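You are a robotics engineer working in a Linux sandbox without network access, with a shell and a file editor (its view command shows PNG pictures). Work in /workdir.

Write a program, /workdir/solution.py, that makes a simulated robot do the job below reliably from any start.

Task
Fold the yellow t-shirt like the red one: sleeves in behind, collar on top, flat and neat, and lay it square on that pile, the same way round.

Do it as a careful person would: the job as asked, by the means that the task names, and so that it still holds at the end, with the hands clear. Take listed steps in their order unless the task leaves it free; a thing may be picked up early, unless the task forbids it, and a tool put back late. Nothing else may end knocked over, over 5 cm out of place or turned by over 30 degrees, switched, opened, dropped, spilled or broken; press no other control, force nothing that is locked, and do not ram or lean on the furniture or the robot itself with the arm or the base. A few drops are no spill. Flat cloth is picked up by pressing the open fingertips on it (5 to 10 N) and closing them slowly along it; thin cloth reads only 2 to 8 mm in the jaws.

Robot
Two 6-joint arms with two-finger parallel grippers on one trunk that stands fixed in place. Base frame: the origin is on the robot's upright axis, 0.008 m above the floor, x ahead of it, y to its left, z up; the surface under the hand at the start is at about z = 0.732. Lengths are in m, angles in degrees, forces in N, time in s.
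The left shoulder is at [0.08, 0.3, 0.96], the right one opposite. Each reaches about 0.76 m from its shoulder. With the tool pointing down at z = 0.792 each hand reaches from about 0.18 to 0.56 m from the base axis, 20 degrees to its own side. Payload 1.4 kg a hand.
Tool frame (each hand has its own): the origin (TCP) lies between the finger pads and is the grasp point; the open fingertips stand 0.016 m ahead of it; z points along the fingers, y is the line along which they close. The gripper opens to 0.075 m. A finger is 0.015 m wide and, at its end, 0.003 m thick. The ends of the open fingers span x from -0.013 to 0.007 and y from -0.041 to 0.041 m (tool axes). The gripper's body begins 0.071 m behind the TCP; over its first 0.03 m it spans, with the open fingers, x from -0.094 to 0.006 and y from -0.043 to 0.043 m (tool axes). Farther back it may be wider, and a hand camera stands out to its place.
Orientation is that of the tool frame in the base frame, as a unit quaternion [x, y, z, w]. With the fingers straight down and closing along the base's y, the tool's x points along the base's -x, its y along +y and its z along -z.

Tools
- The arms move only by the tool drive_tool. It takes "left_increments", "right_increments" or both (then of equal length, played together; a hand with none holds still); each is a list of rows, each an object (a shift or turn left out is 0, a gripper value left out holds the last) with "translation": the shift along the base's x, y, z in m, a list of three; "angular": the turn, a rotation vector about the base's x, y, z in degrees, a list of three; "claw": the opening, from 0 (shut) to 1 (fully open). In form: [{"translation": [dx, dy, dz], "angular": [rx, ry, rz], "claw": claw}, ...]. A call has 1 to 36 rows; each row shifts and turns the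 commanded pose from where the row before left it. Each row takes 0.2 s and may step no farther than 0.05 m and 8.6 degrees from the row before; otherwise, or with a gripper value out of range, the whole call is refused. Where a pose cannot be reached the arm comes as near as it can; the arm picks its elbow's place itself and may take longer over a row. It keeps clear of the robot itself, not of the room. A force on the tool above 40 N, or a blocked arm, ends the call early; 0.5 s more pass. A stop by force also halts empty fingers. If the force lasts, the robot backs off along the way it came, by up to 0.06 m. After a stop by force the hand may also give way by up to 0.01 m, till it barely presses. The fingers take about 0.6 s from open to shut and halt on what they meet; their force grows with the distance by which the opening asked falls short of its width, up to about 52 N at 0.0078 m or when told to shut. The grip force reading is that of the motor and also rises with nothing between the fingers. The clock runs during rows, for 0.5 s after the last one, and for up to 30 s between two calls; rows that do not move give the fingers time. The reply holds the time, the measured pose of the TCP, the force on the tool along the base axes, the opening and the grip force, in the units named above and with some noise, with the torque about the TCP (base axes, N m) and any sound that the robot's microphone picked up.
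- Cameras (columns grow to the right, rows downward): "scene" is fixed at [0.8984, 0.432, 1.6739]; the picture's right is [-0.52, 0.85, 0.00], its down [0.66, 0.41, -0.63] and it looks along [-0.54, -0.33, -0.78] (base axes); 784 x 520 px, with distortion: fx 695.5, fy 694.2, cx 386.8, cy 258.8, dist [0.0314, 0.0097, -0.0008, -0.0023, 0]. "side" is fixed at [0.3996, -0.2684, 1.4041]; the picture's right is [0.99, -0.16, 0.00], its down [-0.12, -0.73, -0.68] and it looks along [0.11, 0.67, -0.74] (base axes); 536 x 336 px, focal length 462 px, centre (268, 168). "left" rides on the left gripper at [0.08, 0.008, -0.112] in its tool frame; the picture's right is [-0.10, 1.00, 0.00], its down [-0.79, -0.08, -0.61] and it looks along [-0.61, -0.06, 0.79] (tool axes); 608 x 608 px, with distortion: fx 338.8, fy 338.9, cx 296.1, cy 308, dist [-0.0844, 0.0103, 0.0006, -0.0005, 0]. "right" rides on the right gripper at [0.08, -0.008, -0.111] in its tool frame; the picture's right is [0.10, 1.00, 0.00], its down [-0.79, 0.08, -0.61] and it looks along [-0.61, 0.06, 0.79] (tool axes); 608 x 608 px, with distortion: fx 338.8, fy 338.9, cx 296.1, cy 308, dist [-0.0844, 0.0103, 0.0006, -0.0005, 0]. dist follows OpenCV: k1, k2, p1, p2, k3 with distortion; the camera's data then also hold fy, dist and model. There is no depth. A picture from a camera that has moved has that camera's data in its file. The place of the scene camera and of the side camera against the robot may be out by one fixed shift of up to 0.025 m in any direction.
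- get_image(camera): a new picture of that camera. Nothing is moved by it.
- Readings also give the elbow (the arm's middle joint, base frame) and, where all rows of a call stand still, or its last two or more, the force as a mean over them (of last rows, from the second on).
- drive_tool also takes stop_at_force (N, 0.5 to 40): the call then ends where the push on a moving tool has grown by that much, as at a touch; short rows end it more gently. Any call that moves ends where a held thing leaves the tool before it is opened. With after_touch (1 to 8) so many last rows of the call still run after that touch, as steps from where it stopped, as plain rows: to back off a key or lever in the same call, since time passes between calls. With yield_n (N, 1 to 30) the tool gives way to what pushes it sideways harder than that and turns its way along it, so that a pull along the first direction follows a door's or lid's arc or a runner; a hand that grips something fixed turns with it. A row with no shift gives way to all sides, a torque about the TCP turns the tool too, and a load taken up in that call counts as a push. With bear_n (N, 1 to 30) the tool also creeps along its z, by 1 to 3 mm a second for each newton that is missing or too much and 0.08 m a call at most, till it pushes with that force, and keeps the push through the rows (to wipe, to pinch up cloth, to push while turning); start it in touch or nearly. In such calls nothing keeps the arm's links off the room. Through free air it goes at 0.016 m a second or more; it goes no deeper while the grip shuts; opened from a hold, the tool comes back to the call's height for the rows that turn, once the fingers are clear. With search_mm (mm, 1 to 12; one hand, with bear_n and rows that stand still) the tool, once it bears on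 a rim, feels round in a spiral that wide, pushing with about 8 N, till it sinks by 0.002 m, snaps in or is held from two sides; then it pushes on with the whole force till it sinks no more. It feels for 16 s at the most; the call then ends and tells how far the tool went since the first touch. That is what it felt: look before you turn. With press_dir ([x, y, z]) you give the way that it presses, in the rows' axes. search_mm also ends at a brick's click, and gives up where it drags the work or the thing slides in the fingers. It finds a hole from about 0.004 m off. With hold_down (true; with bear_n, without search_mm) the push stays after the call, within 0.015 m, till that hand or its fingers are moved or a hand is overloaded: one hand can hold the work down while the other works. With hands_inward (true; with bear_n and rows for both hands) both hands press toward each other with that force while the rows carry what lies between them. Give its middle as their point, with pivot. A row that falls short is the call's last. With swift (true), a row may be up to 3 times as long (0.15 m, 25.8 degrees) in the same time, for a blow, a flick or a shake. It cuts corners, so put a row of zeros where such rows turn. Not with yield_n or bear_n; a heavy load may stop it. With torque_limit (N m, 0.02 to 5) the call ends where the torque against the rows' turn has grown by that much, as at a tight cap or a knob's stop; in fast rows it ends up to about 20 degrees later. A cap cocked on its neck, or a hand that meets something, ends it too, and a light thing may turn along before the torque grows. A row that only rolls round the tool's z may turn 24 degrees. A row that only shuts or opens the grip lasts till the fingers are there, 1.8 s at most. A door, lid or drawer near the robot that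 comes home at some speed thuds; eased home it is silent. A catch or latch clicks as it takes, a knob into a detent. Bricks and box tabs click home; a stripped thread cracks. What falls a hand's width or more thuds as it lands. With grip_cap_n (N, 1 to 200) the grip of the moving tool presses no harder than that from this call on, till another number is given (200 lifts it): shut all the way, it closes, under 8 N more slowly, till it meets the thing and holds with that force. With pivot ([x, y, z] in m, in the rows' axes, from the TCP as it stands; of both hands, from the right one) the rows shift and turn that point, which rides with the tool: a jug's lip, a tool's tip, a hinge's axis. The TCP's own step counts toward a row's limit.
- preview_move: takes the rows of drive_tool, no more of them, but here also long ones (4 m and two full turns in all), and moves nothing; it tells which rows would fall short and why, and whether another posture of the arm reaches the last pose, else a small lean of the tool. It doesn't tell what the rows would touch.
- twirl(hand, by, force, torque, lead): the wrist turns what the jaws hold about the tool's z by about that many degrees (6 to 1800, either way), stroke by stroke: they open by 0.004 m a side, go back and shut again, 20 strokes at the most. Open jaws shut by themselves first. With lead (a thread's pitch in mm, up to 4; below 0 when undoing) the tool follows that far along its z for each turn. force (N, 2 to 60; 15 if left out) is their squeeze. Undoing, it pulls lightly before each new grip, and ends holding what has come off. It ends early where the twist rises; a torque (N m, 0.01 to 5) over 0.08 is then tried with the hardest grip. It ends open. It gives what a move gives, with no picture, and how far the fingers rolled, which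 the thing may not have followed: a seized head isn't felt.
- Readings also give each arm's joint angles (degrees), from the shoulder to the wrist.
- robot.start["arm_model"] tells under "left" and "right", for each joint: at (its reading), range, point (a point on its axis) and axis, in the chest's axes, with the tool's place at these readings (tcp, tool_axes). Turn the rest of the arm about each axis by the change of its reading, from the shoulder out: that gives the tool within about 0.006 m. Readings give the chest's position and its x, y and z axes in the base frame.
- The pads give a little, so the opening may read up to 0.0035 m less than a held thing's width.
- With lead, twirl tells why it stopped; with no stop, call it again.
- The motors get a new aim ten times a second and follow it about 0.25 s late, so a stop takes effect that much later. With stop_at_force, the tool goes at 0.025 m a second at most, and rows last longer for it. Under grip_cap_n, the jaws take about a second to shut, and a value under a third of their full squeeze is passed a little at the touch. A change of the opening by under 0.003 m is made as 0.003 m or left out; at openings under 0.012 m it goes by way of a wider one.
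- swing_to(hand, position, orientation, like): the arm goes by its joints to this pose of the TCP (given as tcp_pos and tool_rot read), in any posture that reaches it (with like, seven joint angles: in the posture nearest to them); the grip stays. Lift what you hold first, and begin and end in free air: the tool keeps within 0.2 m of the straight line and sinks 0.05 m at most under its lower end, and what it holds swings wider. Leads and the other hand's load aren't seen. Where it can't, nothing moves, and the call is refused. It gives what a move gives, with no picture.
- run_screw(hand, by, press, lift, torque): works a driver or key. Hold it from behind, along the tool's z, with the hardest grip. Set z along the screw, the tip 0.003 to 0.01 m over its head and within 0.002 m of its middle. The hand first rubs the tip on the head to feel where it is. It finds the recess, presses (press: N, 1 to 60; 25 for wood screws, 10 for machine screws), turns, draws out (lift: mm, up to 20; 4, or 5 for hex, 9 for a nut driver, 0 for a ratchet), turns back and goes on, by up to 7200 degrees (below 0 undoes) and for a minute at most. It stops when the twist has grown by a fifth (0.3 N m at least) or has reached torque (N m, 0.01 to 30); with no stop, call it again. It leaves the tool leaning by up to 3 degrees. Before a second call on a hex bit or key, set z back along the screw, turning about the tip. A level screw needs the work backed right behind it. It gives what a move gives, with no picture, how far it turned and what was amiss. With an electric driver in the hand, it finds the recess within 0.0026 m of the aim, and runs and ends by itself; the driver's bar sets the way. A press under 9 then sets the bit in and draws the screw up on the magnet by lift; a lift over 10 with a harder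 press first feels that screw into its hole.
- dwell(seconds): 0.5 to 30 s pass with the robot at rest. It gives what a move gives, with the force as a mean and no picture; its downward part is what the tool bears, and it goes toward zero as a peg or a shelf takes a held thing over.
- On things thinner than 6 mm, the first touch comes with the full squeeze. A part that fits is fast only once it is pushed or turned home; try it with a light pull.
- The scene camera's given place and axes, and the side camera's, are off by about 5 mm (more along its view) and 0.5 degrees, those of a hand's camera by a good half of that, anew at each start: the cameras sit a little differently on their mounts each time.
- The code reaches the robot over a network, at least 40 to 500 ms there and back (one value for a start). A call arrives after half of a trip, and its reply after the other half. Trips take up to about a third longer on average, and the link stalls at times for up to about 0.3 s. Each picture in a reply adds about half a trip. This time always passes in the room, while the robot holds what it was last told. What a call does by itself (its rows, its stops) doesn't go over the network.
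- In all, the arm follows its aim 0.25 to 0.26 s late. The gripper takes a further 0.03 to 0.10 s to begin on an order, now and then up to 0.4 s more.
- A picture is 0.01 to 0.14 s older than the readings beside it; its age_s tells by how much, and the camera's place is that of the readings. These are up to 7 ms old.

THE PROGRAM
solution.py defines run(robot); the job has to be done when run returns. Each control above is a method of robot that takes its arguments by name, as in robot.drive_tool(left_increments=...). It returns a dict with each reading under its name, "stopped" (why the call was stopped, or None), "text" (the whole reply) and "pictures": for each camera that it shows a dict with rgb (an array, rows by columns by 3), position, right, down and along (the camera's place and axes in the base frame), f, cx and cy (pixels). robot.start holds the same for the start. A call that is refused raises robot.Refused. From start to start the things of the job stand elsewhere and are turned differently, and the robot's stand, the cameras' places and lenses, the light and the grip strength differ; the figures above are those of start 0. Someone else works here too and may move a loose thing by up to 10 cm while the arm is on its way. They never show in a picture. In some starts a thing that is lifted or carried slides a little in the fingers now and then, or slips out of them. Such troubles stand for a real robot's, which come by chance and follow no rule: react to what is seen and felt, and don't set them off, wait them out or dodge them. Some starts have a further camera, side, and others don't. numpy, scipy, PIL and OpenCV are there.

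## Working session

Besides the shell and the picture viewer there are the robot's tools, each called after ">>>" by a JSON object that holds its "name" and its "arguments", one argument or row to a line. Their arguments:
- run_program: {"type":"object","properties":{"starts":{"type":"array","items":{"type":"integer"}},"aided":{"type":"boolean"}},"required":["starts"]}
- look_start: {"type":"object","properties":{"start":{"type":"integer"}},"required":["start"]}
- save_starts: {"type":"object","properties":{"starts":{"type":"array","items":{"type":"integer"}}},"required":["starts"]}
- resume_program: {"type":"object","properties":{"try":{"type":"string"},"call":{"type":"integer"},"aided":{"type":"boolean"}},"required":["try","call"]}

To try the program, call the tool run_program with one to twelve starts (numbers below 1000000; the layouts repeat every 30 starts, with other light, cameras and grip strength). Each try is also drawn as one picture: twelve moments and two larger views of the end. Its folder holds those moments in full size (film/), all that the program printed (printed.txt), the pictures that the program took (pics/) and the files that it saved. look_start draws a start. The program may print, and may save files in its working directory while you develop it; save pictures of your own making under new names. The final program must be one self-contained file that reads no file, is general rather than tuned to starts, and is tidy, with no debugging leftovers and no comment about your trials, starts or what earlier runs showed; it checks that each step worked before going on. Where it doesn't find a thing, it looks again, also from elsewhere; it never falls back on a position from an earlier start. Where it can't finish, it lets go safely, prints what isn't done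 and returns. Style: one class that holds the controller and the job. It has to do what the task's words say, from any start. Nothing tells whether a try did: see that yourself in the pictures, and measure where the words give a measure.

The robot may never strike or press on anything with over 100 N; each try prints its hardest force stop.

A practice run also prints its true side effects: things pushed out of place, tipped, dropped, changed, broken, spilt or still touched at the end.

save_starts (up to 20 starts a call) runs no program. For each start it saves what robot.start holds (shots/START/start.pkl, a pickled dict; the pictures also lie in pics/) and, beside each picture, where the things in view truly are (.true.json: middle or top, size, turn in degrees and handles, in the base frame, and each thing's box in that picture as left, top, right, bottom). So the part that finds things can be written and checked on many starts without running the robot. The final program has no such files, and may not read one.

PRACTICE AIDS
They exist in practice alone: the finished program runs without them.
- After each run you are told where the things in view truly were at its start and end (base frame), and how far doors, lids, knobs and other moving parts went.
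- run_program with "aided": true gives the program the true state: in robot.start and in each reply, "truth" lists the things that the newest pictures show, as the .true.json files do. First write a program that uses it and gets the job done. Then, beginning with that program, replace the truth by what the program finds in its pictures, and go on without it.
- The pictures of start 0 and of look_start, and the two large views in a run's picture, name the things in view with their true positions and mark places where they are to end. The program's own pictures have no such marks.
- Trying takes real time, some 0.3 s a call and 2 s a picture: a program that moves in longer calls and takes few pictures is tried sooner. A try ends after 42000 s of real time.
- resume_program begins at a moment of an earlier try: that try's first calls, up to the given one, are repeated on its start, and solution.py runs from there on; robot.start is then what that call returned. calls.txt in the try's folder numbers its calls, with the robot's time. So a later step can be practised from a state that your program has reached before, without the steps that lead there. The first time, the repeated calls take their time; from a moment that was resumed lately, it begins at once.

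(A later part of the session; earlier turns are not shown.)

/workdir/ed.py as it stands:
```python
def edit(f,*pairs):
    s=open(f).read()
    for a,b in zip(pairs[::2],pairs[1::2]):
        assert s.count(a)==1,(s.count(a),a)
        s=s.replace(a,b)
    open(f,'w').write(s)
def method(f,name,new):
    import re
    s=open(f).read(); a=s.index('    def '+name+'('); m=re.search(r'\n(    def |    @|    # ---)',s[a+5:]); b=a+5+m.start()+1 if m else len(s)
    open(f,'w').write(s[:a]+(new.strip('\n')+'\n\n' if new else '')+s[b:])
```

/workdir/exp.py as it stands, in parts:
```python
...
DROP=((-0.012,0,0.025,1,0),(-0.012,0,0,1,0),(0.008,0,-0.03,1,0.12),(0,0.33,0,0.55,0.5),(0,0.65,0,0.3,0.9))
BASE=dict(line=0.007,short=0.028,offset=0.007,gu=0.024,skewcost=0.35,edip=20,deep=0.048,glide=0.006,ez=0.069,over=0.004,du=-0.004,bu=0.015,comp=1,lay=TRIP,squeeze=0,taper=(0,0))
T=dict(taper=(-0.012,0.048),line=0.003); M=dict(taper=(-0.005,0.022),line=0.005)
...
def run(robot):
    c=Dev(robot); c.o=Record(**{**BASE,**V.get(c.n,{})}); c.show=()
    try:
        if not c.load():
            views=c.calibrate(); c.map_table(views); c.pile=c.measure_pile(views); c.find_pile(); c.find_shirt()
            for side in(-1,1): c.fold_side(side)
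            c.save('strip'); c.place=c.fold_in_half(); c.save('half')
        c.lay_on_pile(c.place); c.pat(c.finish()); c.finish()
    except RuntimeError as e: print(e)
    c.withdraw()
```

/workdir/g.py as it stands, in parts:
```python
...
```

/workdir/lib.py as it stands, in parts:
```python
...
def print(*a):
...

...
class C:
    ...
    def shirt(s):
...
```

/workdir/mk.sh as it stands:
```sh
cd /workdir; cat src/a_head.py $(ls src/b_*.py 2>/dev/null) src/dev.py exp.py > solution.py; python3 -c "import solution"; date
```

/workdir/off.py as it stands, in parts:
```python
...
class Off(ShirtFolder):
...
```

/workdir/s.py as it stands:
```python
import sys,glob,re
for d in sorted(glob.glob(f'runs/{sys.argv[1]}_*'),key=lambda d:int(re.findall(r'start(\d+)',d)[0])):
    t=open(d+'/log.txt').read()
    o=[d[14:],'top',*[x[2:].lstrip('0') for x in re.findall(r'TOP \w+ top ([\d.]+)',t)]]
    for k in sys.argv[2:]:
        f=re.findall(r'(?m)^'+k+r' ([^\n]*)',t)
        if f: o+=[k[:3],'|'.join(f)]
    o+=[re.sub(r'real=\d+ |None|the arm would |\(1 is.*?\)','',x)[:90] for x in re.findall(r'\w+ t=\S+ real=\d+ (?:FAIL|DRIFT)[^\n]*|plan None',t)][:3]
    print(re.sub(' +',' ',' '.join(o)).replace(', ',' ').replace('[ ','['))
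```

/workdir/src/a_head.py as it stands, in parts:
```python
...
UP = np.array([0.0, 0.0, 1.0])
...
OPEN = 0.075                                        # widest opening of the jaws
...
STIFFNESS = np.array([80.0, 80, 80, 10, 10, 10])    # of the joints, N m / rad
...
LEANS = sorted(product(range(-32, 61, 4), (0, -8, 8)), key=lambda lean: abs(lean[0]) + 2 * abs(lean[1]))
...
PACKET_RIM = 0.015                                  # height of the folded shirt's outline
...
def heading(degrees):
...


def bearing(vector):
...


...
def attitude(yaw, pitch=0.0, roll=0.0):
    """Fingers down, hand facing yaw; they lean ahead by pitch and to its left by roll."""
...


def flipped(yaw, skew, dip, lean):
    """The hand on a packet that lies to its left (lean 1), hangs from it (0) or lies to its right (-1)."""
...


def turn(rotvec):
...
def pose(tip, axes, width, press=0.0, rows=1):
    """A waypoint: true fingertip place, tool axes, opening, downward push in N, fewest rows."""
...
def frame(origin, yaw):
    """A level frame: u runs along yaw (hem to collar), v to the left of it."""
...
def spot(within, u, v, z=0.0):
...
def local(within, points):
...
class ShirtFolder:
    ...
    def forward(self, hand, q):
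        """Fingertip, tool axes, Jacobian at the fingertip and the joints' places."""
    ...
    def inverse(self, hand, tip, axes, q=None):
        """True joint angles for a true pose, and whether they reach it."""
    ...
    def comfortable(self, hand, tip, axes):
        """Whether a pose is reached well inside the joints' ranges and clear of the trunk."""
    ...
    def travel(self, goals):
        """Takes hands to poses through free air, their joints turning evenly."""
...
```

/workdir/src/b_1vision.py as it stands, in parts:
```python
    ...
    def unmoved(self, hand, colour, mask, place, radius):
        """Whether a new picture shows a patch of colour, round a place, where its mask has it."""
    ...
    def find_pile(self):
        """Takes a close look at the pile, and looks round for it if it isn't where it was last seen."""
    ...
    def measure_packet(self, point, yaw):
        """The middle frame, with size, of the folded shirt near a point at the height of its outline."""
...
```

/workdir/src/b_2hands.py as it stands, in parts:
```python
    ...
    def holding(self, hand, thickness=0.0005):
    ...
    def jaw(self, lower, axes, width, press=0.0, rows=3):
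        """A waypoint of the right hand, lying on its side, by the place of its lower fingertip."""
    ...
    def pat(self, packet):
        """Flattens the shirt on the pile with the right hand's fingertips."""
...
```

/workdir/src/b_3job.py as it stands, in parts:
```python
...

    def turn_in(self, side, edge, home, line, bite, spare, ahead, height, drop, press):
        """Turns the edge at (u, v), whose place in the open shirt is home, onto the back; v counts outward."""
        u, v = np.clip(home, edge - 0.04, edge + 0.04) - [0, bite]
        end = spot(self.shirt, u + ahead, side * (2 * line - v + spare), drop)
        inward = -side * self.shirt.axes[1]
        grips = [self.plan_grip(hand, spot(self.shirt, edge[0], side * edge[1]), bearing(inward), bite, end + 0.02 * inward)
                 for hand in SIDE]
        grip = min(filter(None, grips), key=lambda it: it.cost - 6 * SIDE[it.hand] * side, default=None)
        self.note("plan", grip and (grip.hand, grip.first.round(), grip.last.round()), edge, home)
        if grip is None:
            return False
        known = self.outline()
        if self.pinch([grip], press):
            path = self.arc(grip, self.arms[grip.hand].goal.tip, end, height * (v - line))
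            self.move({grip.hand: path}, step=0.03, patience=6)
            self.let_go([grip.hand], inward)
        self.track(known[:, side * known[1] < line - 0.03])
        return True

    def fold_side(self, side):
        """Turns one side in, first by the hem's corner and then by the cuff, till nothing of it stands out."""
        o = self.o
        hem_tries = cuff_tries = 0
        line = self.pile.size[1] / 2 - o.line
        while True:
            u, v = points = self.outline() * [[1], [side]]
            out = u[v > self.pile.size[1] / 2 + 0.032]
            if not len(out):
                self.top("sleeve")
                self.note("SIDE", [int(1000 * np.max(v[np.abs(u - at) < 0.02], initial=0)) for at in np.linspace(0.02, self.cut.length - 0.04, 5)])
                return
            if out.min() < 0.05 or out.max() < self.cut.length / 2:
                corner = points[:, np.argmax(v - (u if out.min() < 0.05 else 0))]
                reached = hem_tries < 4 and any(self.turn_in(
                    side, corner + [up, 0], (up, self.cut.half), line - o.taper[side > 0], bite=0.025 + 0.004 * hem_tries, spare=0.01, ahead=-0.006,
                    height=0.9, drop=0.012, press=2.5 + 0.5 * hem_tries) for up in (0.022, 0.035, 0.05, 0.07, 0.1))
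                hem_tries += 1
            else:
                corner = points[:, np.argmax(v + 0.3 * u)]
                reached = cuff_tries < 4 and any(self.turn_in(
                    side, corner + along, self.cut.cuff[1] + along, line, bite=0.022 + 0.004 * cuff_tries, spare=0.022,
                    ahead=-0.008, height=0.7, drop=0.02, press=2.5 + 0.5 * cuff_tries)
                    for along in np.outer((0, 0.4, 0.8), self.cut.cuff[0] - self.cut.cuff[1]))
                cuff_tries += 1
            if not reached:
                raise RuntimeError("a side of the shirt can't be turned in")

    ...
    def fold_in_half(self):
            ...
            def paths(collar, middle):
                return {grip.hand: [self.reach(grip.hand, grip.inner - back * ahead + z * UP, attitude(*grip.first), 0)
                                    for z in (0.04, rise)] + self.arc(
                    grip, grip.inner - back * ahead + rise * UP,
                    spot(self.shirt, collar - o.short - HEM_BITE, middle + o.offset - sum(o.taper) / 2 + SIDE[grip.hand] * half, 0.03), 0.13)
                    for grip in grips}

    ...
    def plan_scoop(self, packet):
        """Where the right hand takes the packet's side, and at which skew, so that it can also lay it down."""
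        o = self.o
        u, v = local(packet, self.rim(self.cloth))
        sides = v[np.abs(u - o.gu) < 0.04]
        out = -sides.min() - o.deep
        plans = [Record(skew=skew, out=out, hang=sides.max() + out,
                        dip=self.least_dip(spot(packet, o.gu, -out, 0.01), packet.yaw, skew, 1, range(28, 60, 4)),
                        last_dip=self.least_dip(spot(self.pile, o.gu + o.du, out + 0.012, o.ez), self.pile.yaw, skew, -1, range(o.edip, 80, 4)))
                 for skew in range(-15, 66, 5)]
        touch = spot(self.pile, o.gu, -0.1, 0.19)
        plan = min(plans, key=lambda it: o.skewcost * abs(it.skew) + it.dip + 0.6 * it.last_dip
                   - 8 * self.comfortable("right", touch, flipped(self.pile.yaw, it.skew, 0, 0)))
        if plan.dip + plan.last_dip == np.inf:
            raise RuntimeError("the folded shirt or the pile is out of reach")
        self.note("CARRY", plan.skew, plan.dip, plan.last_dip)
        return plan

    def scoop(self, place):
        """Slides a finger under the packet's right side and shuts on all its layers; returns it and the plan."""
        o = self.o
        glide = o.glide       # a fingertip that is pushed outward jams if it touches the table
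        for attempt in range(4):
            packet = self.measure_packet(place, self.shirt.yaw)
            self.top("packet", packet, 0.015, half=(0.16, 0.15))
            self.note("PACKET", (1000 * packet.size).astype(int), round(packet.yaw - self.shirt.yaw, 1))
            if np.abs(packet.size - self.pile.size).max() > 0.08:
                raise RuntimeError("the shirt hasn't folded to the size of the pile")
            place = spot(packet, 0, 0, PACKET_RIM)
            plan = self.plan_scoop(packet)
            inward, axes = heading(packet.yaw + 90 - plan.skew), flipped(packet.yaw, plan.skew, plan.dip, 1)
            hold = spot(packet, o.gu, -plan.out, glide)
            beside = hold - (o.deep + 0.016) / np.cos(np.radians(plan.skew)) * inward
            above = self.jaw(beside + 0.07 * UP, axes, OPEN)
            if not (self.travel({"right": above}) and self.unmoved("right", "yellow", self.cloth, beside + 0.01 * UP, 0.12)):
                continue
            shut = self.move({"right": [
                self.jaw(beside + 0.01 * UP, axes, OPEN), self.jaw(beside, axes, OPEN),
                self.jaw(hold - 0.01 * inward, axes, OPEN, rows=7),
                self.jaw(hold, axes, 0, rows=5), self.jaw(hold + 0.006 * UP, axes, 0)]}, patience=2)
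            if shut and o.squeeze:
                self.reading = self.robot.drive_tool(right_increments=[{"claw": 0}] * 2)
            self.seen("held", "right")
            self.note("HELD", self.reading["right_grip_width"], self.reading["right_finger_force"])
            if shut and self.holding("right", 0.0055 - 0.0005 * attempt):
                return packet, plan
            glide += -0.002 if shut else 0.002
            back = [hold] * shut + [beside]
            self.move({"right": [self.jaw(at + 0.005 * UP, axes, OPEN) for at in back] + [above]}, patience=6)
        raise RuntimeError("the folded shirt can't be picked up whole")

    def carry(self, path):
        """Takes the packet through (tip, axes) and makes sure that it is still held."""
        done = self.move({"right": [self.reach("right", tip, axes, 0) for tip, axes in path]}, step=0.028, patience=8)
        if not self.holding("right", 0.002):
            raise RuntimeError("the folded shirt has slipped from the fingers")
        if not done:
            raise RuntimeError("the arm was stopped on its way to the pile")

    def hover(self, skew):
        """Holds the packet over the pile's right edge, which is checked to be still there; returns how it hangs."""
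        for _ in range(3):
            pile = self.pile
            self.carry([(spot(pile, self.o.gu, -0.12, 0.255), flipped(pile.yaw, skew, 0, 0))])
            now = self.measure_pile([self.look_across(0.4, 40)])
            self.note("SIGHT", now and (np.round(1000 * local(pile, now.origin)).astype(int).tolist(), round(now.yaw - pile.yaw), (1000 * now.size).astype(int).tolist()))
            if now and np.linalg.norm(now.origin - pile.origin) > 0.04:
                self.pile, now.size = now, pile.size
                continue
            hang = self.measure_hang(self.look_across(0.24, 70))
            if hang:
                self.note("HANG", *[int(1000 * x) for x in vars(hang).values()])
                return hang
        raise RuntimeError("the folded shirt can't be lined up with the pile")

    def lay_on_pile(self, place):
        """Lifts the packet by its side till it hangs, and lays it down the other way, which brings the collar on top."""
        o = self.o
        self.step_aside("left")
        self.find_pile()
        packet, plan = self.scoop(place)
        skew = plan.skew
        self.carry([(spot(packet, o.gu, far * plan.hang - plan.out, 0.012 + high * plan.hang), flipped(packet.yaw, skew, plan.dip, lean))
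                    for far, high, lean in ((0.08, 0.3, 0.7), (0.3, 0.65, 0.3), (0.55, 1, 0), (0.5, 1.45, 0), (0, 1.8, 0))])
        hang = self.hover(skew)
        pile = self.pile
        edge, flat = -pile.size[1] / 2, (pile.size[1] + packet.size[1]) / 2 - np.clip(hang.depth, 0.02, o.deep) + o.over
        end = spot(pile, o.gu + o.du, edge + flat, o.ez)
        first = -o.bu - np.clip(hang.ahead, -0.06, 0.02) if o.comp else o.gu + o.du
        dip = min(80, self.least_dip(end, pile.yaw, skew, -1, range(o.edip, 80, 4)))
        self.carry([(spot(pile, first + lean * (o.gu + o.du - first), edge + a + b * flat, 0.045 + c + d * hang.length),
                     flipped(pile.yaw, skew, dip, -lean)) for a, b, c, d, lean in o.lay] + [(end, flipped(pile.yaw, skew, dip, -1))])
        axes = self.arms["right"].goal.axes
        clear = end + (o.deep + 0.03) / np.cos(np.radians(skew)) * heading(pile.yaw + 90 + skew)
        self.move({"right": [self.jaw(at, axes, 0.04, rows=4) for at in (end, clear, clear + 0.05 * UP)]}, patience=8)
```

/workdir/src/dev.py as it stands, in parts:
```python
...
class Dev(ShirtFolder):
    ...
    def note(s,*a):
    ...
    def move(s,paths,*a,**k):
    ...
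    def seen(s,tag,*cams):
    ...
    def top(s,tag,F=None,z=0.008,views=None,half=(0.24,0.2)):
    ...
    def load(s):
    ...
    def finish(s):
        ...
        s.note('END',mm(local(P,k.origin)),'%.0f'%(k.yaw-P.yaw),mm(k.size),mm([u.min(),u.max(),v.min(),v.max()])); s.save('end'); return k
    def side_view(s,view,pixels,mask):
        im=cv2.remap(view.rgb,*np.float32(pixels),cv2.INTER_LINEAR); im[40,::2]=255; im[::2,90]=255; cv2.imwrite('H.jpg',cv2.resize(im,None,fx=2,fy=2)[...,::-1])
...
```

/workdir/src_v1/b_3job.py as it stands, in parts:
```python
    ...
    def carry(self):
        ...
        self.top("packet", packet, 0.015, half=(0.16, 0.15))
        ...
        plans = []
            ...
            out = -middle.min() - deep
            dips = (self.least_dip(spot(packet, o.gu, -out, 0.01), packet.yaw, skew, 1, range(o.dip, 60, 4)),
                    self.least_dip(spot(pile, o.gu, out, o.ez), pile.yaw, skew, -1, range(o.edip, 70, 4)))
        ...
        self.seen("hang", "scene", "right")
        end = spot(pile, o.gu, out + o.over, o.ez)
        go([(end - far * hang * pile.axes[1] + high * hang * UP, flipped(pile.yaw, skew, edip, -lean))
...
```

View /workdir/pics/m.png

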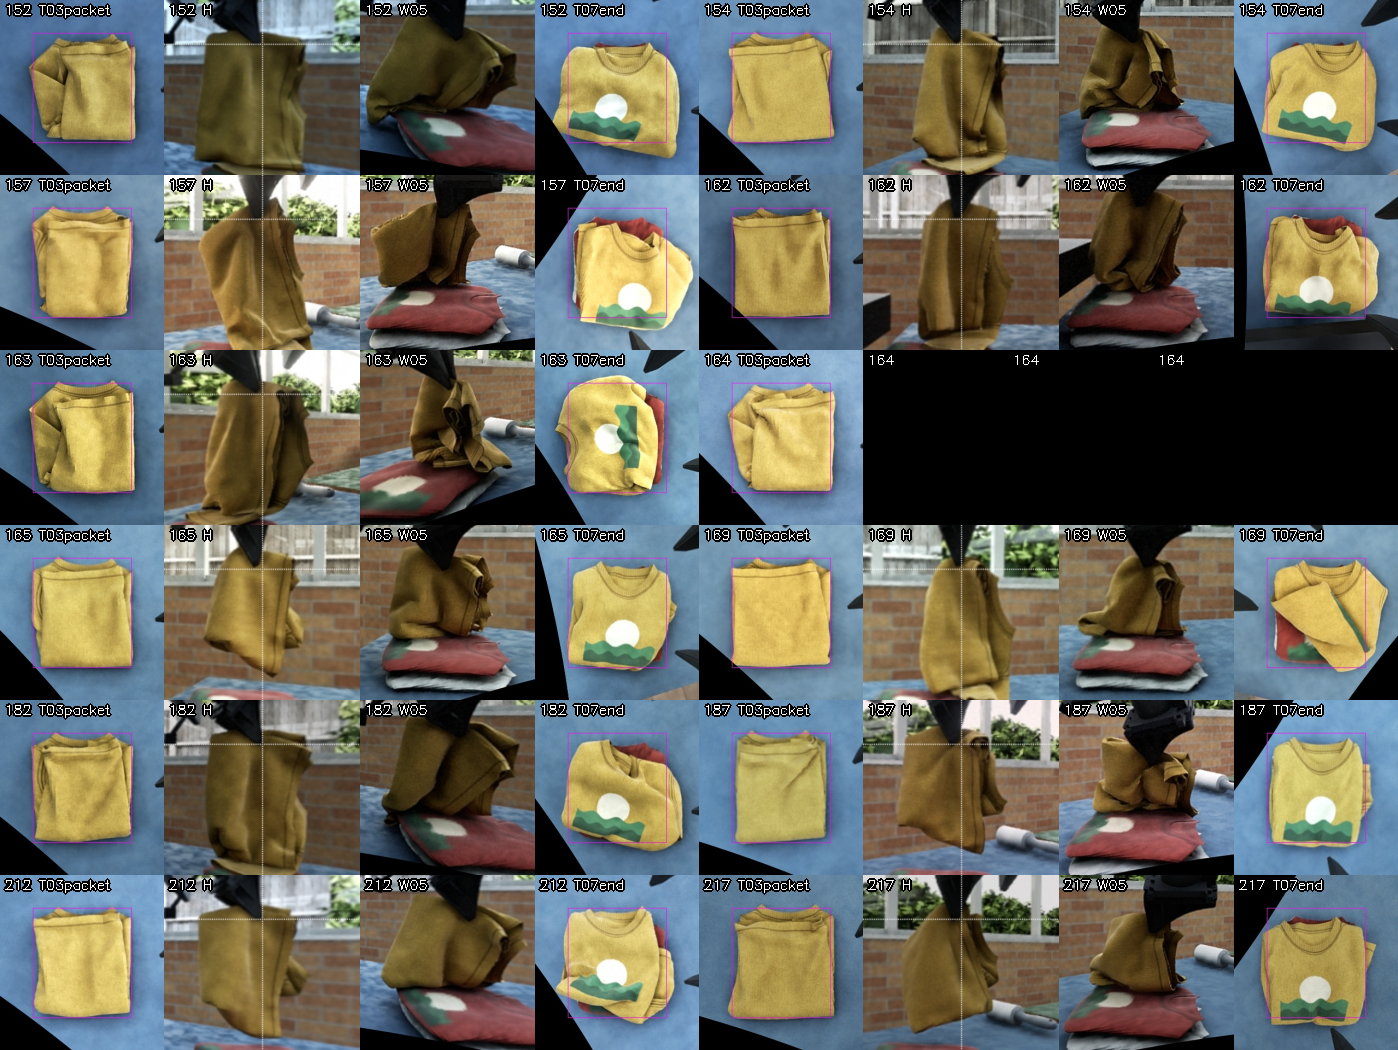

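```bash
cd /workdir; cat > t15.py <<'E'
from off import *
c=Off(0)
for d in sorted(glob.glob('runs/01[78]_*')):
    F=sorted(glob.glob(d+'/state_*.pkl'),key=lambda f:float(f.split('_')[-1][:-4]))
    if len(F)<3: continue
    c.__dict__.update(pickle.load(open(F[1],'rb'))); t=open(d+'/log.txt').read()
    a=np.array(eval(re.findall(r'TOP packet top \S+ \S+ (.*)',t)[-1])); m=re.findall(r'SNAP \d+held (\[\[.*\]\]) (\[.*\])',t)[-1]
    b=local(c.shirt,np.array(eval(m[0])+[eval(m[1])])).T; mm=lambda x:(1000*x).round().astype(int)
    print(d[5:],'skew',re.findall('CARRY (\S+)',t)[0],'neck pushed',mm(b[4]-a[4]),'| from neck: hemL',mm(a[1]-a[4]),'hemR',mm(a[0]-a[4]),'cuffL',mm(a[2]-a[4]),'cuffR',mm(a[3]-a[4]))
E
python3 t15.py 2>/dev/null | sed 's/  */ /g'
```

```text
017_start102 skew 10 neck pushed [0 3] | from neck: hemL [-4 30] hemR [ -5 -14] cuffL [-84 -32] cuffR [-82 51]
017_start103 skew 50 neck pushed [1 6] | from neck: hemL [-20 20] hemR [-2 -4] cuffL [-72 -57] cuffR [-89 33]
017_start104 skew 5 neck pushed [-1 4] | from neck: hemL [-2 29] hemR [ 1 -3] cuffL [-73 -30] cuffR [-86 52]
017_start105 skew 0 neck pushed [-4 8] | from neck: hemL [-2 27] hemR [ -1 -15] cuffL [-74 -27] cuffR [-81 41]
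017_start107 skew 5 neck pushed [-1 7] | from neck: hemL [-9 25] hemR [-11 -6] cuffL [-82 -31] cuffR [-77 52]
017_start109 skew 0 neck pushed [-1 3] | from neck: hemL [-7 33] hemR [-10 -13] cuffL [-87 -37] cuffR [-90 29]
017_start94 skew 40 neck pushed [1 6] | from neck: hemL [-6 25] hemR [-16 -9] cuffL [-84 -27] cuffR [-91 29]
017_start96 skew 0 neck pushed [0 2] | from neck: hemL [ 6 22] hemR [ 2 -22] cuffL [-98 -56] cuffR [-85 36]
017_start97 skew 0 neck pushed [ 1 10] | from neck: hemL [-8 22] hemR [ -6 -29] cuffL [-78 -44] cuffR [-95 46]
017_start99 skew 10 neck pushed [0 4] | from neck: hemL [-13 19] hemR [ 7 -7] cuffL [-77 -51] cuffR [-83 39]
018_start122 skew 55 neck pushed [12 38] | from neck: hemL [-34 49] hemR [-15 -15] cuffL [-79 -41] cuffR [-91 35]
018_start124 skew 40 neck pushed [ 6 18] | from neck: hemL [-6 33] hemR [-11 -14] cuffL [-80 -23] cuffR [-88 29]
018_start126 skew 25 neck pushed [ 5 16] | from neck: hemL [-10 27] hemR [ -2 -24] cuffL [-92 -49] cuffR [-85 24]
018_start127 skew 0 neck pushed [0 3] | from neck: hemL [-11 24] hemR [ -7 -21] cuffL [-86 -40] cuffR [-81 53]
018_start129 skew 15 neck pushed [ 2 14] | from neck: hemL [-30 14] hemR [-21 8] cuffL [-77 -36] cuffR [-95 48]
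018_start132 skew 15 neck pushed [ 1 11] | from neck: hemL [-4 36] hemR [-16 -8] cuffL [-81 -31] cuffR [-83 42]
018_start133 skew 50 neck pushed [ 6 14] | from neck: hemL [-11 35] hemR [-12 2] cuffL [-93 -40] cuffR [-92 58]
018_start134 skew 5 neck pushed [ 1 10] | from neck: hemL [-14 33] hemR [-16 -2] cuffL [-76 -27] cuffR [-87 41]
018_start135 skew 30 neck pushed [ 5 13] | from neck: hemL [-3 26] hemR [ 3 -13] cuffL [-73 -43] cuffR [-78 54]
018_start137 skew 10 neck pushed [ 1 12] | from neck: hemL [-16 25] hemR [-18 -10] cuffL [-85 -42] cuffR [-80 37]
018_start138 skew 15 neck pushed [ 3 18] | from neck: hemL [-2 47] hemR [ 3 -16] cuffL [-77 -41] cuffR [-87 56]
018_start139 skew 0 neck pushed [0 6] | from neck: hemL [-18 30] hemR [-15 -4] cuffL [-74 -30] cuffR [-87 56]
```

```bash
cd /workdir && cat > t14.py <<'E'
from off import *
c=Off(0); c.table=.74
for y,yaw,sk in((.07,2,55),(.08,4,50),(.08,15,50),(.02,8,40),(.1,-17,0),(.1,-17,20),(-.1,-15,25)):
  pk=frame([.44,y,c.table],yaw); o=[]
  for dip,w in((28,.075),(28,.05),(26,.05),(24,.05),(24,.04)):
    ax=flipped(pk.yaw,sk,dip,1); low=spot(pk,.028-.06*np.tan(np.radians(sk)),-.1,0.003); tip=low+w/2*ax[:,1]*np.sign(ax[2,1])
    q,_=c.inverse('right',tip,ax); _,_,J,P=c.forward('right',q); J=np.cross(J[3:].T,low-P).T; K=np.linalg.inv(J@np.diag(1/STIFFNESS)@J.T)
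    F=K@heading(yaw+90-sk); o.append('%.2f'%(-F[2]/np.hypot(*F[:2])))
  print(y,yaw,sk,*o)
E
python3 t14.py; cat > e.py <<'E'
from ed import *
f='src/b_1vision.py'
method(f,'look_across',''); method(f,'measure_hang','')
f='src/b_2hands.py'
method(f,'reach','''
    def reach(self, hand, tip, axes, width, press=0.0, rows=1, below=0.0):
        """A waypoint whose tool leans, about a point so far below its tip, as little as it takes for the arm to get there."""
        outward = bearing(tip - self.arms[hand].point[0])
        leans = (turn(np.radians(lean * heading(outward - 90) + roll * heading(outward))) for lean, roll in LEANS)
        leant = ((tip + below * (lean @ UP - UP), lean @ axes) for lean in leans)
        return pose(*next((it for it in leant if self.comfortable(hand, *it)), (tip, axes)), width, press, rows)
''')
f='src/b_3job.py'
edit(f,'def turn_in(self, side, edge, home, line, bite,','def turn_in(self, side, edge, home, bite,',
'''        u, v = np.clip(home''','''        line = self.pile.size[1] / 2 - self.o.line
        u, v = np.clip(home''',
'''        line = self.pile.size[1] / 2 - o.line
        while''','        while',' line - o.taper[side > 0],','','along, line, bite','along, bite',' - sum(o.taper) / 2','',
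'''        touch = spot(self.pile, o.gu, -0.1, 0.19)
''','','''
                   - 8 * self.comfortable("right", touch, flipped(self.pile.yaw, it.skew, 0, 0)))''',')',
'range(28, 60, 4)','range(o.dip, 60, 4)','out + 0.012','out + o.over')
method(f,'hover','')
method(f,'scoop','''
    def scoop(self, place):
        """Slides a finger under the packet's right side and shuts on all its layers; returns it and the plan."""
        o = self.o
        glide = 0.0025
        for attempt in range(5):
            self.find_pile()
            packet = self.measure_packet(place, self.shirt.yaw)
            self.top("packet", packet, 0.015, half=(0.16, 0.15))
            self.note("PACKET", (1000 * packet.size).astype(int), round(packet.yaw - self.shirt.yaw, 1))
            if np.abs(packet.size - self.pile.size).max() > 0.08:
                raise RuntimeError("the shirt hasn't folded to the size of the pile")
            place = spot(packet, 0, 0, PACKET_RIM)
            plan = self.plan_scoop(packet)
            inward, axes = heading(packet.yaw + 90 - plan.skew), flipped(packet.yaw, plan.skew, plan.dip, 1)
            hold = spot(packet, o.gu, -plan.out, glide)
            beside = hold - (o.deep + 0.016) / np.cos(np.radians(plan.skew)) * inward
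            above = self.jaw(beside + 0.07 * UP, axes, o.gape)
            if not (self.travel({"right": above}) and self.unmoved("right", "yellow", self.cloth, beside + 0.01 * UP, 0.12)):
                continue
            shut = self.move({"right": [
                self.jaw(beside + 0.01 * UP, axes, o.gape), self.jaw(beside, axes, o.gape, o.skim),
                self.jaw(hold - 0.01 * inward, axes, o.gape, o.skim, rows=6),
                self.jaw(hold + 0.002 * UP, axes, 0, rows=4), self.jaw(hold + 0.01 * UP, axes, 0)]}, patience=2)
            self.seen("held", "right")
            self.note("HELD", self.reading["right_grip_width"], self.reading["right_finger_force"])
            if not shut or not self.holding("right", 0.0055 - 0.0005 * attempt):
                glide += -0.001 if shut else 0.004      # a fingertip that bears on the table may jam there
            elif attempt > 1 or self.unmoved("left", "red", self.pile.mask, spot(self.pile, 0, 0, 0.03), 0.16) or True:
                return packet, plan
            self.move({"right": [self.jaw(at + 0.004 * UP, axes, o.gape) for at in [hold] * shut + [beside]] + [above]}, patience=6)
        raise RuntimeError("the folded shirt can't be picked up whole")
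''')
method(f,'carry','''
    def carry(self, path):
        """Takes the packet through waypoints and makes sure that it is still held."""
        done = self.move({"right": path}, step=self.o.step, patience=8)
        if not self.holding("right", 0.002):
            raise RuntimeError("the folded shirt has slipped from the fingers")
        if not done:
            raise RuntimeError("the arm was stopped on its way to the pile")
''')
method(f,'lay_on_pile','''
    def lay_on_pile(self, place):
        """Draws the packet by its side across the pile and turns it over onto it, which brings the collar on top."""
        o = self.o
        post = np.array([0.36, 0.33, 1.1])
        self.travel({"left": self.reach("left", post, attitude(bearing(self.pile.origin - post), 38), OPEN)})
        packet, plan = self.scoop(place)
        pile, skew = self.pile, plan.skew
        end = spot(pile, o.gu + o.du, plan.out + o.over, o.ez)

        def over(far, high, lean):
            axes = flipped(pile.yaw, skew, plan.last_dip, lean)
            return self.reach("right", end + plan.hang * (high * UP - far * pile.axes[1]), axes, 0, rows=2, below=o.below * high)

        lift = [self.reach("right", spot(packet, o.gu, far - plan.out, high), flipped(packet.yaw, skew, plan.dip, lean), 0)
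                for far, high, lean in o.raise_]
        # The lower fold creeps open while the packet hangs free, so there is no halt between table and pile.
        self.carry(lift + [over(*it) for it in o.near])
        self.carry([over(*it) for it in o.cross + o.lay])
        self.seen("laid", "right")
        axes = self.arms["right"].goal.axes
        clear = end + (o.deep + 0.03) / np.cos(np.radians(skew)) * heading(pile.yaw + 90 + skew)
        self.move({"right": [self.jaw(at, axes, 0.04, rows=4) for at in (end, clear, clear + 0.05 * UP)]}, patience=8)
''')
f='src/dev.py'
s=open(f).read(); open(f,'w').write(s[:s.index('    def side_view(s')])
E
python3 e.py; python3 - <<'E'
s=open('/workdir/exp.py').read()
s='''STD=((1.2,1.05,0),(1.15,0.8,-0.1),(0.85,0.5,-0.5),(0.5,0.24,-0.85),(0.25,0.1,-1),(0,0,-1))
TRIP=((1.33,1.0,0),(1.2,0.83,-0.15),(0.8,0.55,-0.5),(0.45,0.26,-0.85),(0.22,0.1,-1),(0,0,-1))
A=dict(raise_=((0.005,0.05,0.75),(0.0,0.095,0.5)),near=((-0.6,0.35,0.4),),cross=((0,0.6,0.3),(0.8,0.72,0.2)))
B=dict(raise_=((0.01,0.05,0.7),(0.035,0.1,0.35)),near=(),cross=((-0.7,0.95,0.05),))
BASE=dict(A,line=0.007,short=0.028,offset=0.004,gu=0.026,skewcost=0.35,edip=20,deep=0.05,ez=0.069,over=0.011,du=-0.004,lay=STD,gape=0.052,dip=26,skim=0.8,step=0.047,below=0.09)
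V={25:A,26:B}
'''+s[s.index('def run'):].replace("V.get(c.n,{})","V.get(c.n,{}),**V.get(int(re.findall(r'runs/(\\d+)',os.getcwd())[0]),{})").replace("c.show=()","c.show=('held','laid')").replace("c.pat(c.finish()); ","")
open('/workdir/exp.py','w').write(s)
E
sh mk.sh
```

```text
0.07 2 55 0.75 0.70 0.66 0.63 0.61
0.08 4 50 0.73 0.68 0.65 0.61 0.59
0.08 15 50 0.68 0.63 0.61 0.58 0.56
0.02 8 40 0.64 0.59 0.56 0.53 0.52
0.1 -17 0 0.57 0.53 0.51 0.48 0.47
0.1 -17 20 0.69 0.65 0.62 0.59 0.57
-0.1 -15 25 0.61 0.56 0.52 0.49 0.46
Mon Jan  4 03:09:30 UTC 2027
```

>>> {"name": "resume_program", "arguments": {
  "try": "018_start122",
  "call": 114,
  "aided": true
}}

```text
start 122: the program ran to its end; ended at 267 s after 35 calls; force stops 1, the hardest at 40 N; side effects: none; picture: runs/025_start122/film.png
truly, at the start (base frame, m): yellow t-shirt middle [0.448, 0.079, 0.737], its own corners (two of the hem, then the upper outer ends) [[0.253, -0.084, 0.736], [0.234, 0.217, 0.737], [0.535, 0.315, 0.737], [0.563, -0.144, 0.737]], the middle of its top edge [0.628, 0.09, 0.736], 100% lying open; folded red t-shirt middle [0.545, -0.316, 0.765], turned -116.0 degrees
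truly, at the end (base frame, m): yellow t-shirt middle [0.541, -0.327, 0.791], its own corners (two of the hem, then the upper outer ends) [[0.62, -0.357, 0.793], [0.587, -0.401, 0.778], [0.584, -0.304, 0.789], [0.535, -0.366, 0.801]], the middle of its top edge [0.629, -0.374, 0.78], 28% lying open; folded red t-shirt middle [0.545, -0.316, 0.765], turned -116.0 degrees; folded white t-shirt middle [0.546, -0.311, 0.744], turned -119.0 degrees
```

>>> {"name": "resume_program", "arguments": {
  "try": "018_start122",
  "call": 114,
  "aided": true
}}

```text
start 122: the program ran to its end; ended at 286 s after 46 calls; force stops 2, the hardest at 40 N; side effects: none; picture: runs/026_start122/film.png
truly, at the start (base frame, m): yellow t-shirt middle [0.448, 0.079, 0.737], its own corners (two of the hem, then the upper outer ends) [[0.253, -0.084, 0.736], [0.234, 0.217, 0.737], [0.535, 0.315, 0.737], [0.563, -0.144, 0.737]], the middle of its top edge [0.628, 0.09, 0.736], 100% lying open; folded red t-shirt middle [0.545, -0.316, 0.765], turned -116.0 degrees
truly, at the end (base frame, m): yellow t-shirt middle [0.544, -0.332, 0.798], its own corners (two of the hem, then the upper outer ends) [[0.61, -0.364, 0.788], [0.594, -0.282, 0.78], [0.55, -0.374, 0.802], [0.531, -0.375, 0.804]], the middle of its top edge [0.628, -0.393, 0.775], 21% lying open; folded red t-shirt middle [0.545, -0.316, 0.765], turned -116.0 degrees; folded white t-shirt middle [0.546, -0.311, 0.744], turned -119.0 degrees
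```

```bash
cd /workdir; ls runs | tail -3; for r in 025 026; do python3 s.py $r CARRY HELD WRONG END; grep "^carry" runs/${r}_*/log.txt; done; python3 g.py '02[56]' 6 230 '*held*:-1' '*laid*' 'T*end*'
```

```text
024_start217
025_start122
026_start122
122 top 42 42 78 CAR 55 26 20|55 26 20 HEL 0.0519 0.2|0.0078 12.7 WRO 0|0|9 END [6 -13] -3 [194 177] [-93 104 -102 80] scoop t=216.1 FAIL stopped in row 8 (right hand): the force on the tool passed its limit a scoop t=218.5 DRIFT travel t=222.2 DRIFT
carry t=242.3 real=90 
carry t=247.7 real=157 
122 top 42 42 42 96 CAR 55 26 20|55 26 20|55 26 20 HEL 0.0519 0.2|0.0515 0.1|0.0078 5.4 WRO 0|0|0 END [13 -9] -4 [203 152] [-91 114 -83 71] scoop t=216.3 FAIL stopped in row 9 (right hand): the force on the tool passed its limit a scoop t=218.7 DRIFT travel t=221.9 DRIFT
carry t=260.3 real=88 
carry t=266.9 real=158 
```

View /workdir/pics/m.png

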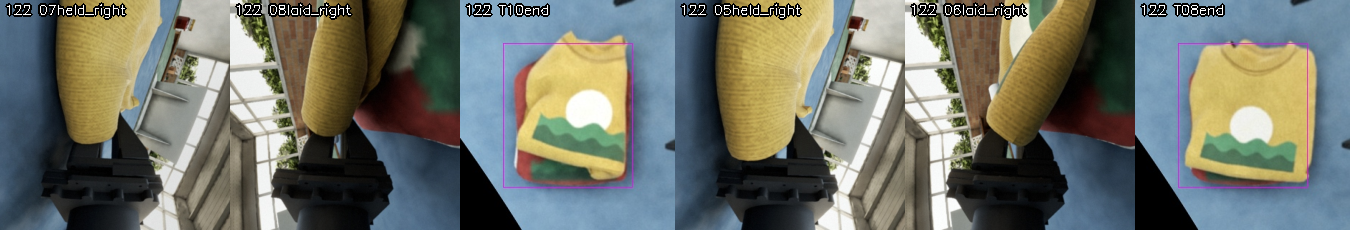

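```bash
cd /workdir && grep -A60 "^CARRY" runs/026_start122/log.txt | grep -v "^SNAP\|^TOP\|^WRONG\|^PACK\|^CARRY" | sed 's/(right hand).*//; s/real=[0-9]* //; s/  */ /g' | head -36 | cut -c1-140; grep "SNAP.*held\|TOP packet" runs/02[56]_start122/log.txt | cut -c1-30,90-200; grep "^cal" runs/018_start122/log.txt
```

```text
travel t=213.4 
 r [ 0.3734 -0.0341 0.0943] err [ 0.5 -0.5 -1.6] [-0.5 0.4 -0.3] F [0.9, -0.4, 2.5] w 0.0519 0.0 q [ 32 28 158 -69 84 89]
scoop t=216.3 FAIL stopped in row 9 
 r [ 0.378 -0.0303 0.0267] err [-76.5 -60.5 14.2] [-2. 3.3 -0.2] F [0.4, -0.7, 0.8] w 0.0519 0.2 q [ 32 46 151 -78 84 89]
HELD 0.0519 0.2
scoop t=218.7 DRIFT
 r [ 0.3718 -0.0351 0.0891] err [-1. -1.4 -6.8] [-0.7 0.9 -0. ] F [0.7, 0.1, -0.9] w 0.0519 0.1 q [ 32 29 158 -69 84 89]
travel t=221.9 DRIFT
 r [ 0.4858 -0.3676 0.2526] err [-0.7 0.1 -2.3] [-0.4 0.5 0.2] F [-3.6, 1.9, -2.2] w 0.0749 0.1 q [-22 30 66 76 72 72]
travel t=227.8 
 r [ 0.4233 -0.0066 0.2379] err [0.3 1.1 2.9] [ 0.2 0. -0.2] F [1.1, 0.1, 0.0] w 0.0749 0.1 q [27 38 56 76 71 74]
travel t=232.9 
 r [ 0.3736 -0.0349 0.0997] err [ 1.2 -1.3 -0.1] [-0.1 0.4 0.2] F [1.2, -0.5, 1.9] w 0.0519 0.1 q [ 32 26 158 -67 84 89]
scoop t=235.9 FAIL stopped in row 10 
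 r [ 0.3817 -0.0257 0.0251] err [-72.8 -55.4 8.6] [-2.4 3.8 0.2] F [0.5, 0.2, -0.4] w 0.0515 0.1 q [ 32 46 150 -75 84 89]
HELD 0.0515 0.1
scoop t=238.3 DRIFT
 r [ 0.3699 -0.0365 0.0987] err [-2.5 -2.8 -1.2] [-0.6 0.5 -0. ] F [0.6, 0.1, 0.2] w 0.0519 0.1 q [ 32 26 158 -67 84 89]
travel t=241.5 DRIFT
 r [ 0.4838 -0.3674 0.2573] err [-3. -0. 2.3] [-0.6 0.4 0.1] F [-5.0, 2.5, -1.5] w 0.0749 0.0 q [-22 29 66 76 72 72]
travel t=247.6 
 r [ 0.4256 -0.0077 0.2359] err [2.4 0.6 0.9] [ 0.2 -0.1 0.1] F [-3.4, -1.5, -1.1] w 0.0749 0.1 q [27 38 56 76 71 73]
travel t=252.6 
 r [ 0.371 -0.0352 0.1051] err [-1.2 -1.8 1.2] [0. 0.3 0.2] F [0.9, 0.2, 0.6] w 0.0519 0.1 q [ 32 24 158 -66 84 89]
scoop t=257.6 
 r [0.4535 0.0288 0.016 ] err [-0.7 -1.2 -4.5] [-0.4 0.5 -0.1] F [0.8, -0.1, 0.0] w 0.0078 5.4 q [ 34 54 129 -66 86 90]
HELD 0.0078 5.4
carry t=260.3 
 r [0.4503 0.0647 0.0946] err [-2.3 -0.2 -5.4] [ 0.3 0.7 -0. ] F [-0.4, -0.4, -2.7] w 0.0055 50.3 q [ 49 34 112 -16 116 56]
carry t=266.9 
 r [ 0.5865 -0.2859 0.0695] err [ 1.5 -0.9 0.5] [ 1.1 -0.7 -0.2] F [-5.4, -4.4, 1.8] w 0.0055 49.4 q [ 20 68 63 28 157 -19]
lay_on_pile t=270.6 
 r [ 0.5196 -0.1685 0.1335] err [-2.3 -0. -4.3] [-0.2 0.6 -0.1] F [-1.6, -0.9, -0.4] w 0.0402 0.0 q [ 36 71 43 80 161 28]
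travel t=275.4 
 r [ 0.4866 -0.3665 0.2719] err [-0.3 -0.1 -4.1] [ 0. 0.6 -0. ] F [5.0, -1.3, 1.4] w 0.0749 0.1 q [-22 31 59 81 71 72]
END [13 -9] -4 [203 152] [-91 114 -83 71]
runs/025_start122/log.txt:TOP 86, -0.047], [0.174, 0.029], [0.265, -0.006]]
runs/025_start122/log.txt:SNAP45, 0.026, 0.75], [0.428, 0.101, 0.748]] [0.521, 0.072, 0.736] top 0.042 0.29
runs/025_start122/log.txt:TOP 86, -0.047], [0.174, 0.029], [0.265, -0.006]]
runs/025_start122/log.txt:SNAP61, 0.042, 0.743], [0.433, 0.113, 0.748]] [0.529, 0.096, 0.736] top 0.046 0.27
runs/026_start122/log.txt:TOP 86, -0.047], [0.174, 0.029], [0.265, -0.006]]
runs/026_start122/log.txt:SNAP45, 0.026, 0.75], [0.428, 0.101, 0.748]] [0.521, 0.072, 0.736] top 0.042 0.29
runs/026_start122/log.txt:TOP 86, -0.047], [0.174, 0.029], [0.265, -0.006]]
runs/026_start122/log.txt:SNAP45, 0.026, 0.75], [0.428, 0.101, 0.748]] [0.521, 0.072, 0.736] top 0.042 0.29
runs/026_start122/log.txt:TOP 86, -0.047], [0.174, 0.029], [0.265, -0.006]]
runs/026_start122/log.txt:SNAP7, 0.054, 0.748], [0.436, 0.122, 0.748]] [0.532, 0.116, 0.736] top 0.043 0.27
cal 0.67770302759943 0.7344106969730246 [np.float64(0.7341973299386312), np.float64(0.7349327312376132)]
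```

```bash
cd /workdir && cat > e.py <<'E'
from ed import *
f='src/b_3job.py'
s=open(f).read(); a=s.index("            inward, axes = heading(packet.yaw + 90 - plan.skew)"); b=s.index('        raise RuntimeError("the folded shirt can\'t be picked up whole")')
s=s[:a]+'''            # Pushed along the table at a skew, the fingertip jams: it goes in square and swivels under the cloth.
            inward, aslant = packet.axes[1], heading(packet.yaw + 90 - plan.skew)
            square, skewed = (flipped(packet.yaw, skew, plan.dip, 1) for skew in (0, plan.skew))
            hold = spot(packet, o.gu, -plan.out, glide)
            under = hold - 0.03 * aslant + 0.02 * inward
            beside = under - (o.deep + 0.016 + (under - hold) @ inward) * inward
            above = self.jaw(beside + 0.07 * UP, square, o.gape)
            if not (self.travel({"right": above}) and self.unmoved("right", "yellow", self.cloth, beside + 0.01 * UP, 0.12)):
                continue
            shut = self.move({"right": [
                self.jaw(beside + 0.01 * UP, square, o.gape), self.jaw(beside, square, o.gape, o.skim),
                self.jaw(under, square, o.gape, o.skim, rows=6), self.jaw(hold - 0.01 * aslant + 0.002 * UP, skewed, o.gape, rows=1),
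                self.jaw(hold + 0.005 * UP, skewed, 0, rows=5), self.jaw(hold + 0.012 * UP, skewed, 0)]}, patience=2)
            self.seen("held", "right")
            self.note("HELD", self.reading["right_grip_width"], self.reading["right_finger_force"])
            if not shut or not self.holding("right", 0.005 - 0.0005 * attempt):
                glide += -0.001 if shut else 0.004
            elif attempt > 1 or self.unmoved("left", "red", self.pile.mask, spot(self.pile, 0, 0, 0.03), 0.16) or True:
                return packet, plan
            self.move({"right": [self.jaw(at + 0.005 * UP, axes, o.gape) for at, axes in
                                 [(hold, skewed), (under, square)] * shut + [(beside, square)]] + [above]}, patience=6)
'''+s[b:]
open(f,'w').write(s)
E
python3 e.py; python3 - <<'E'
import re
s=open('/workdir/exp.py').read()
s=s.replace("gape=0.052,dip=26,skim=0.8","gape=0.062,dip=28,skim=1").replace("c.lay_on_pile(c.place); c.finish()","c.lay_on_pile(c.place); c.pat(c.finish()); c.finish()").replace("deep=0.05,","deep=0.048,")
s=s.replace("V={25:A,26:B}","T=dict(lay=TRIP)\nV={272:T,277:T,244:T,252:T,254:T,258:T}")
open('/workdir/exp.py','w').write(s)
E
sh mk.sh
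```

```text
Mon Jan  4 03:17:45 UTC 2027
```

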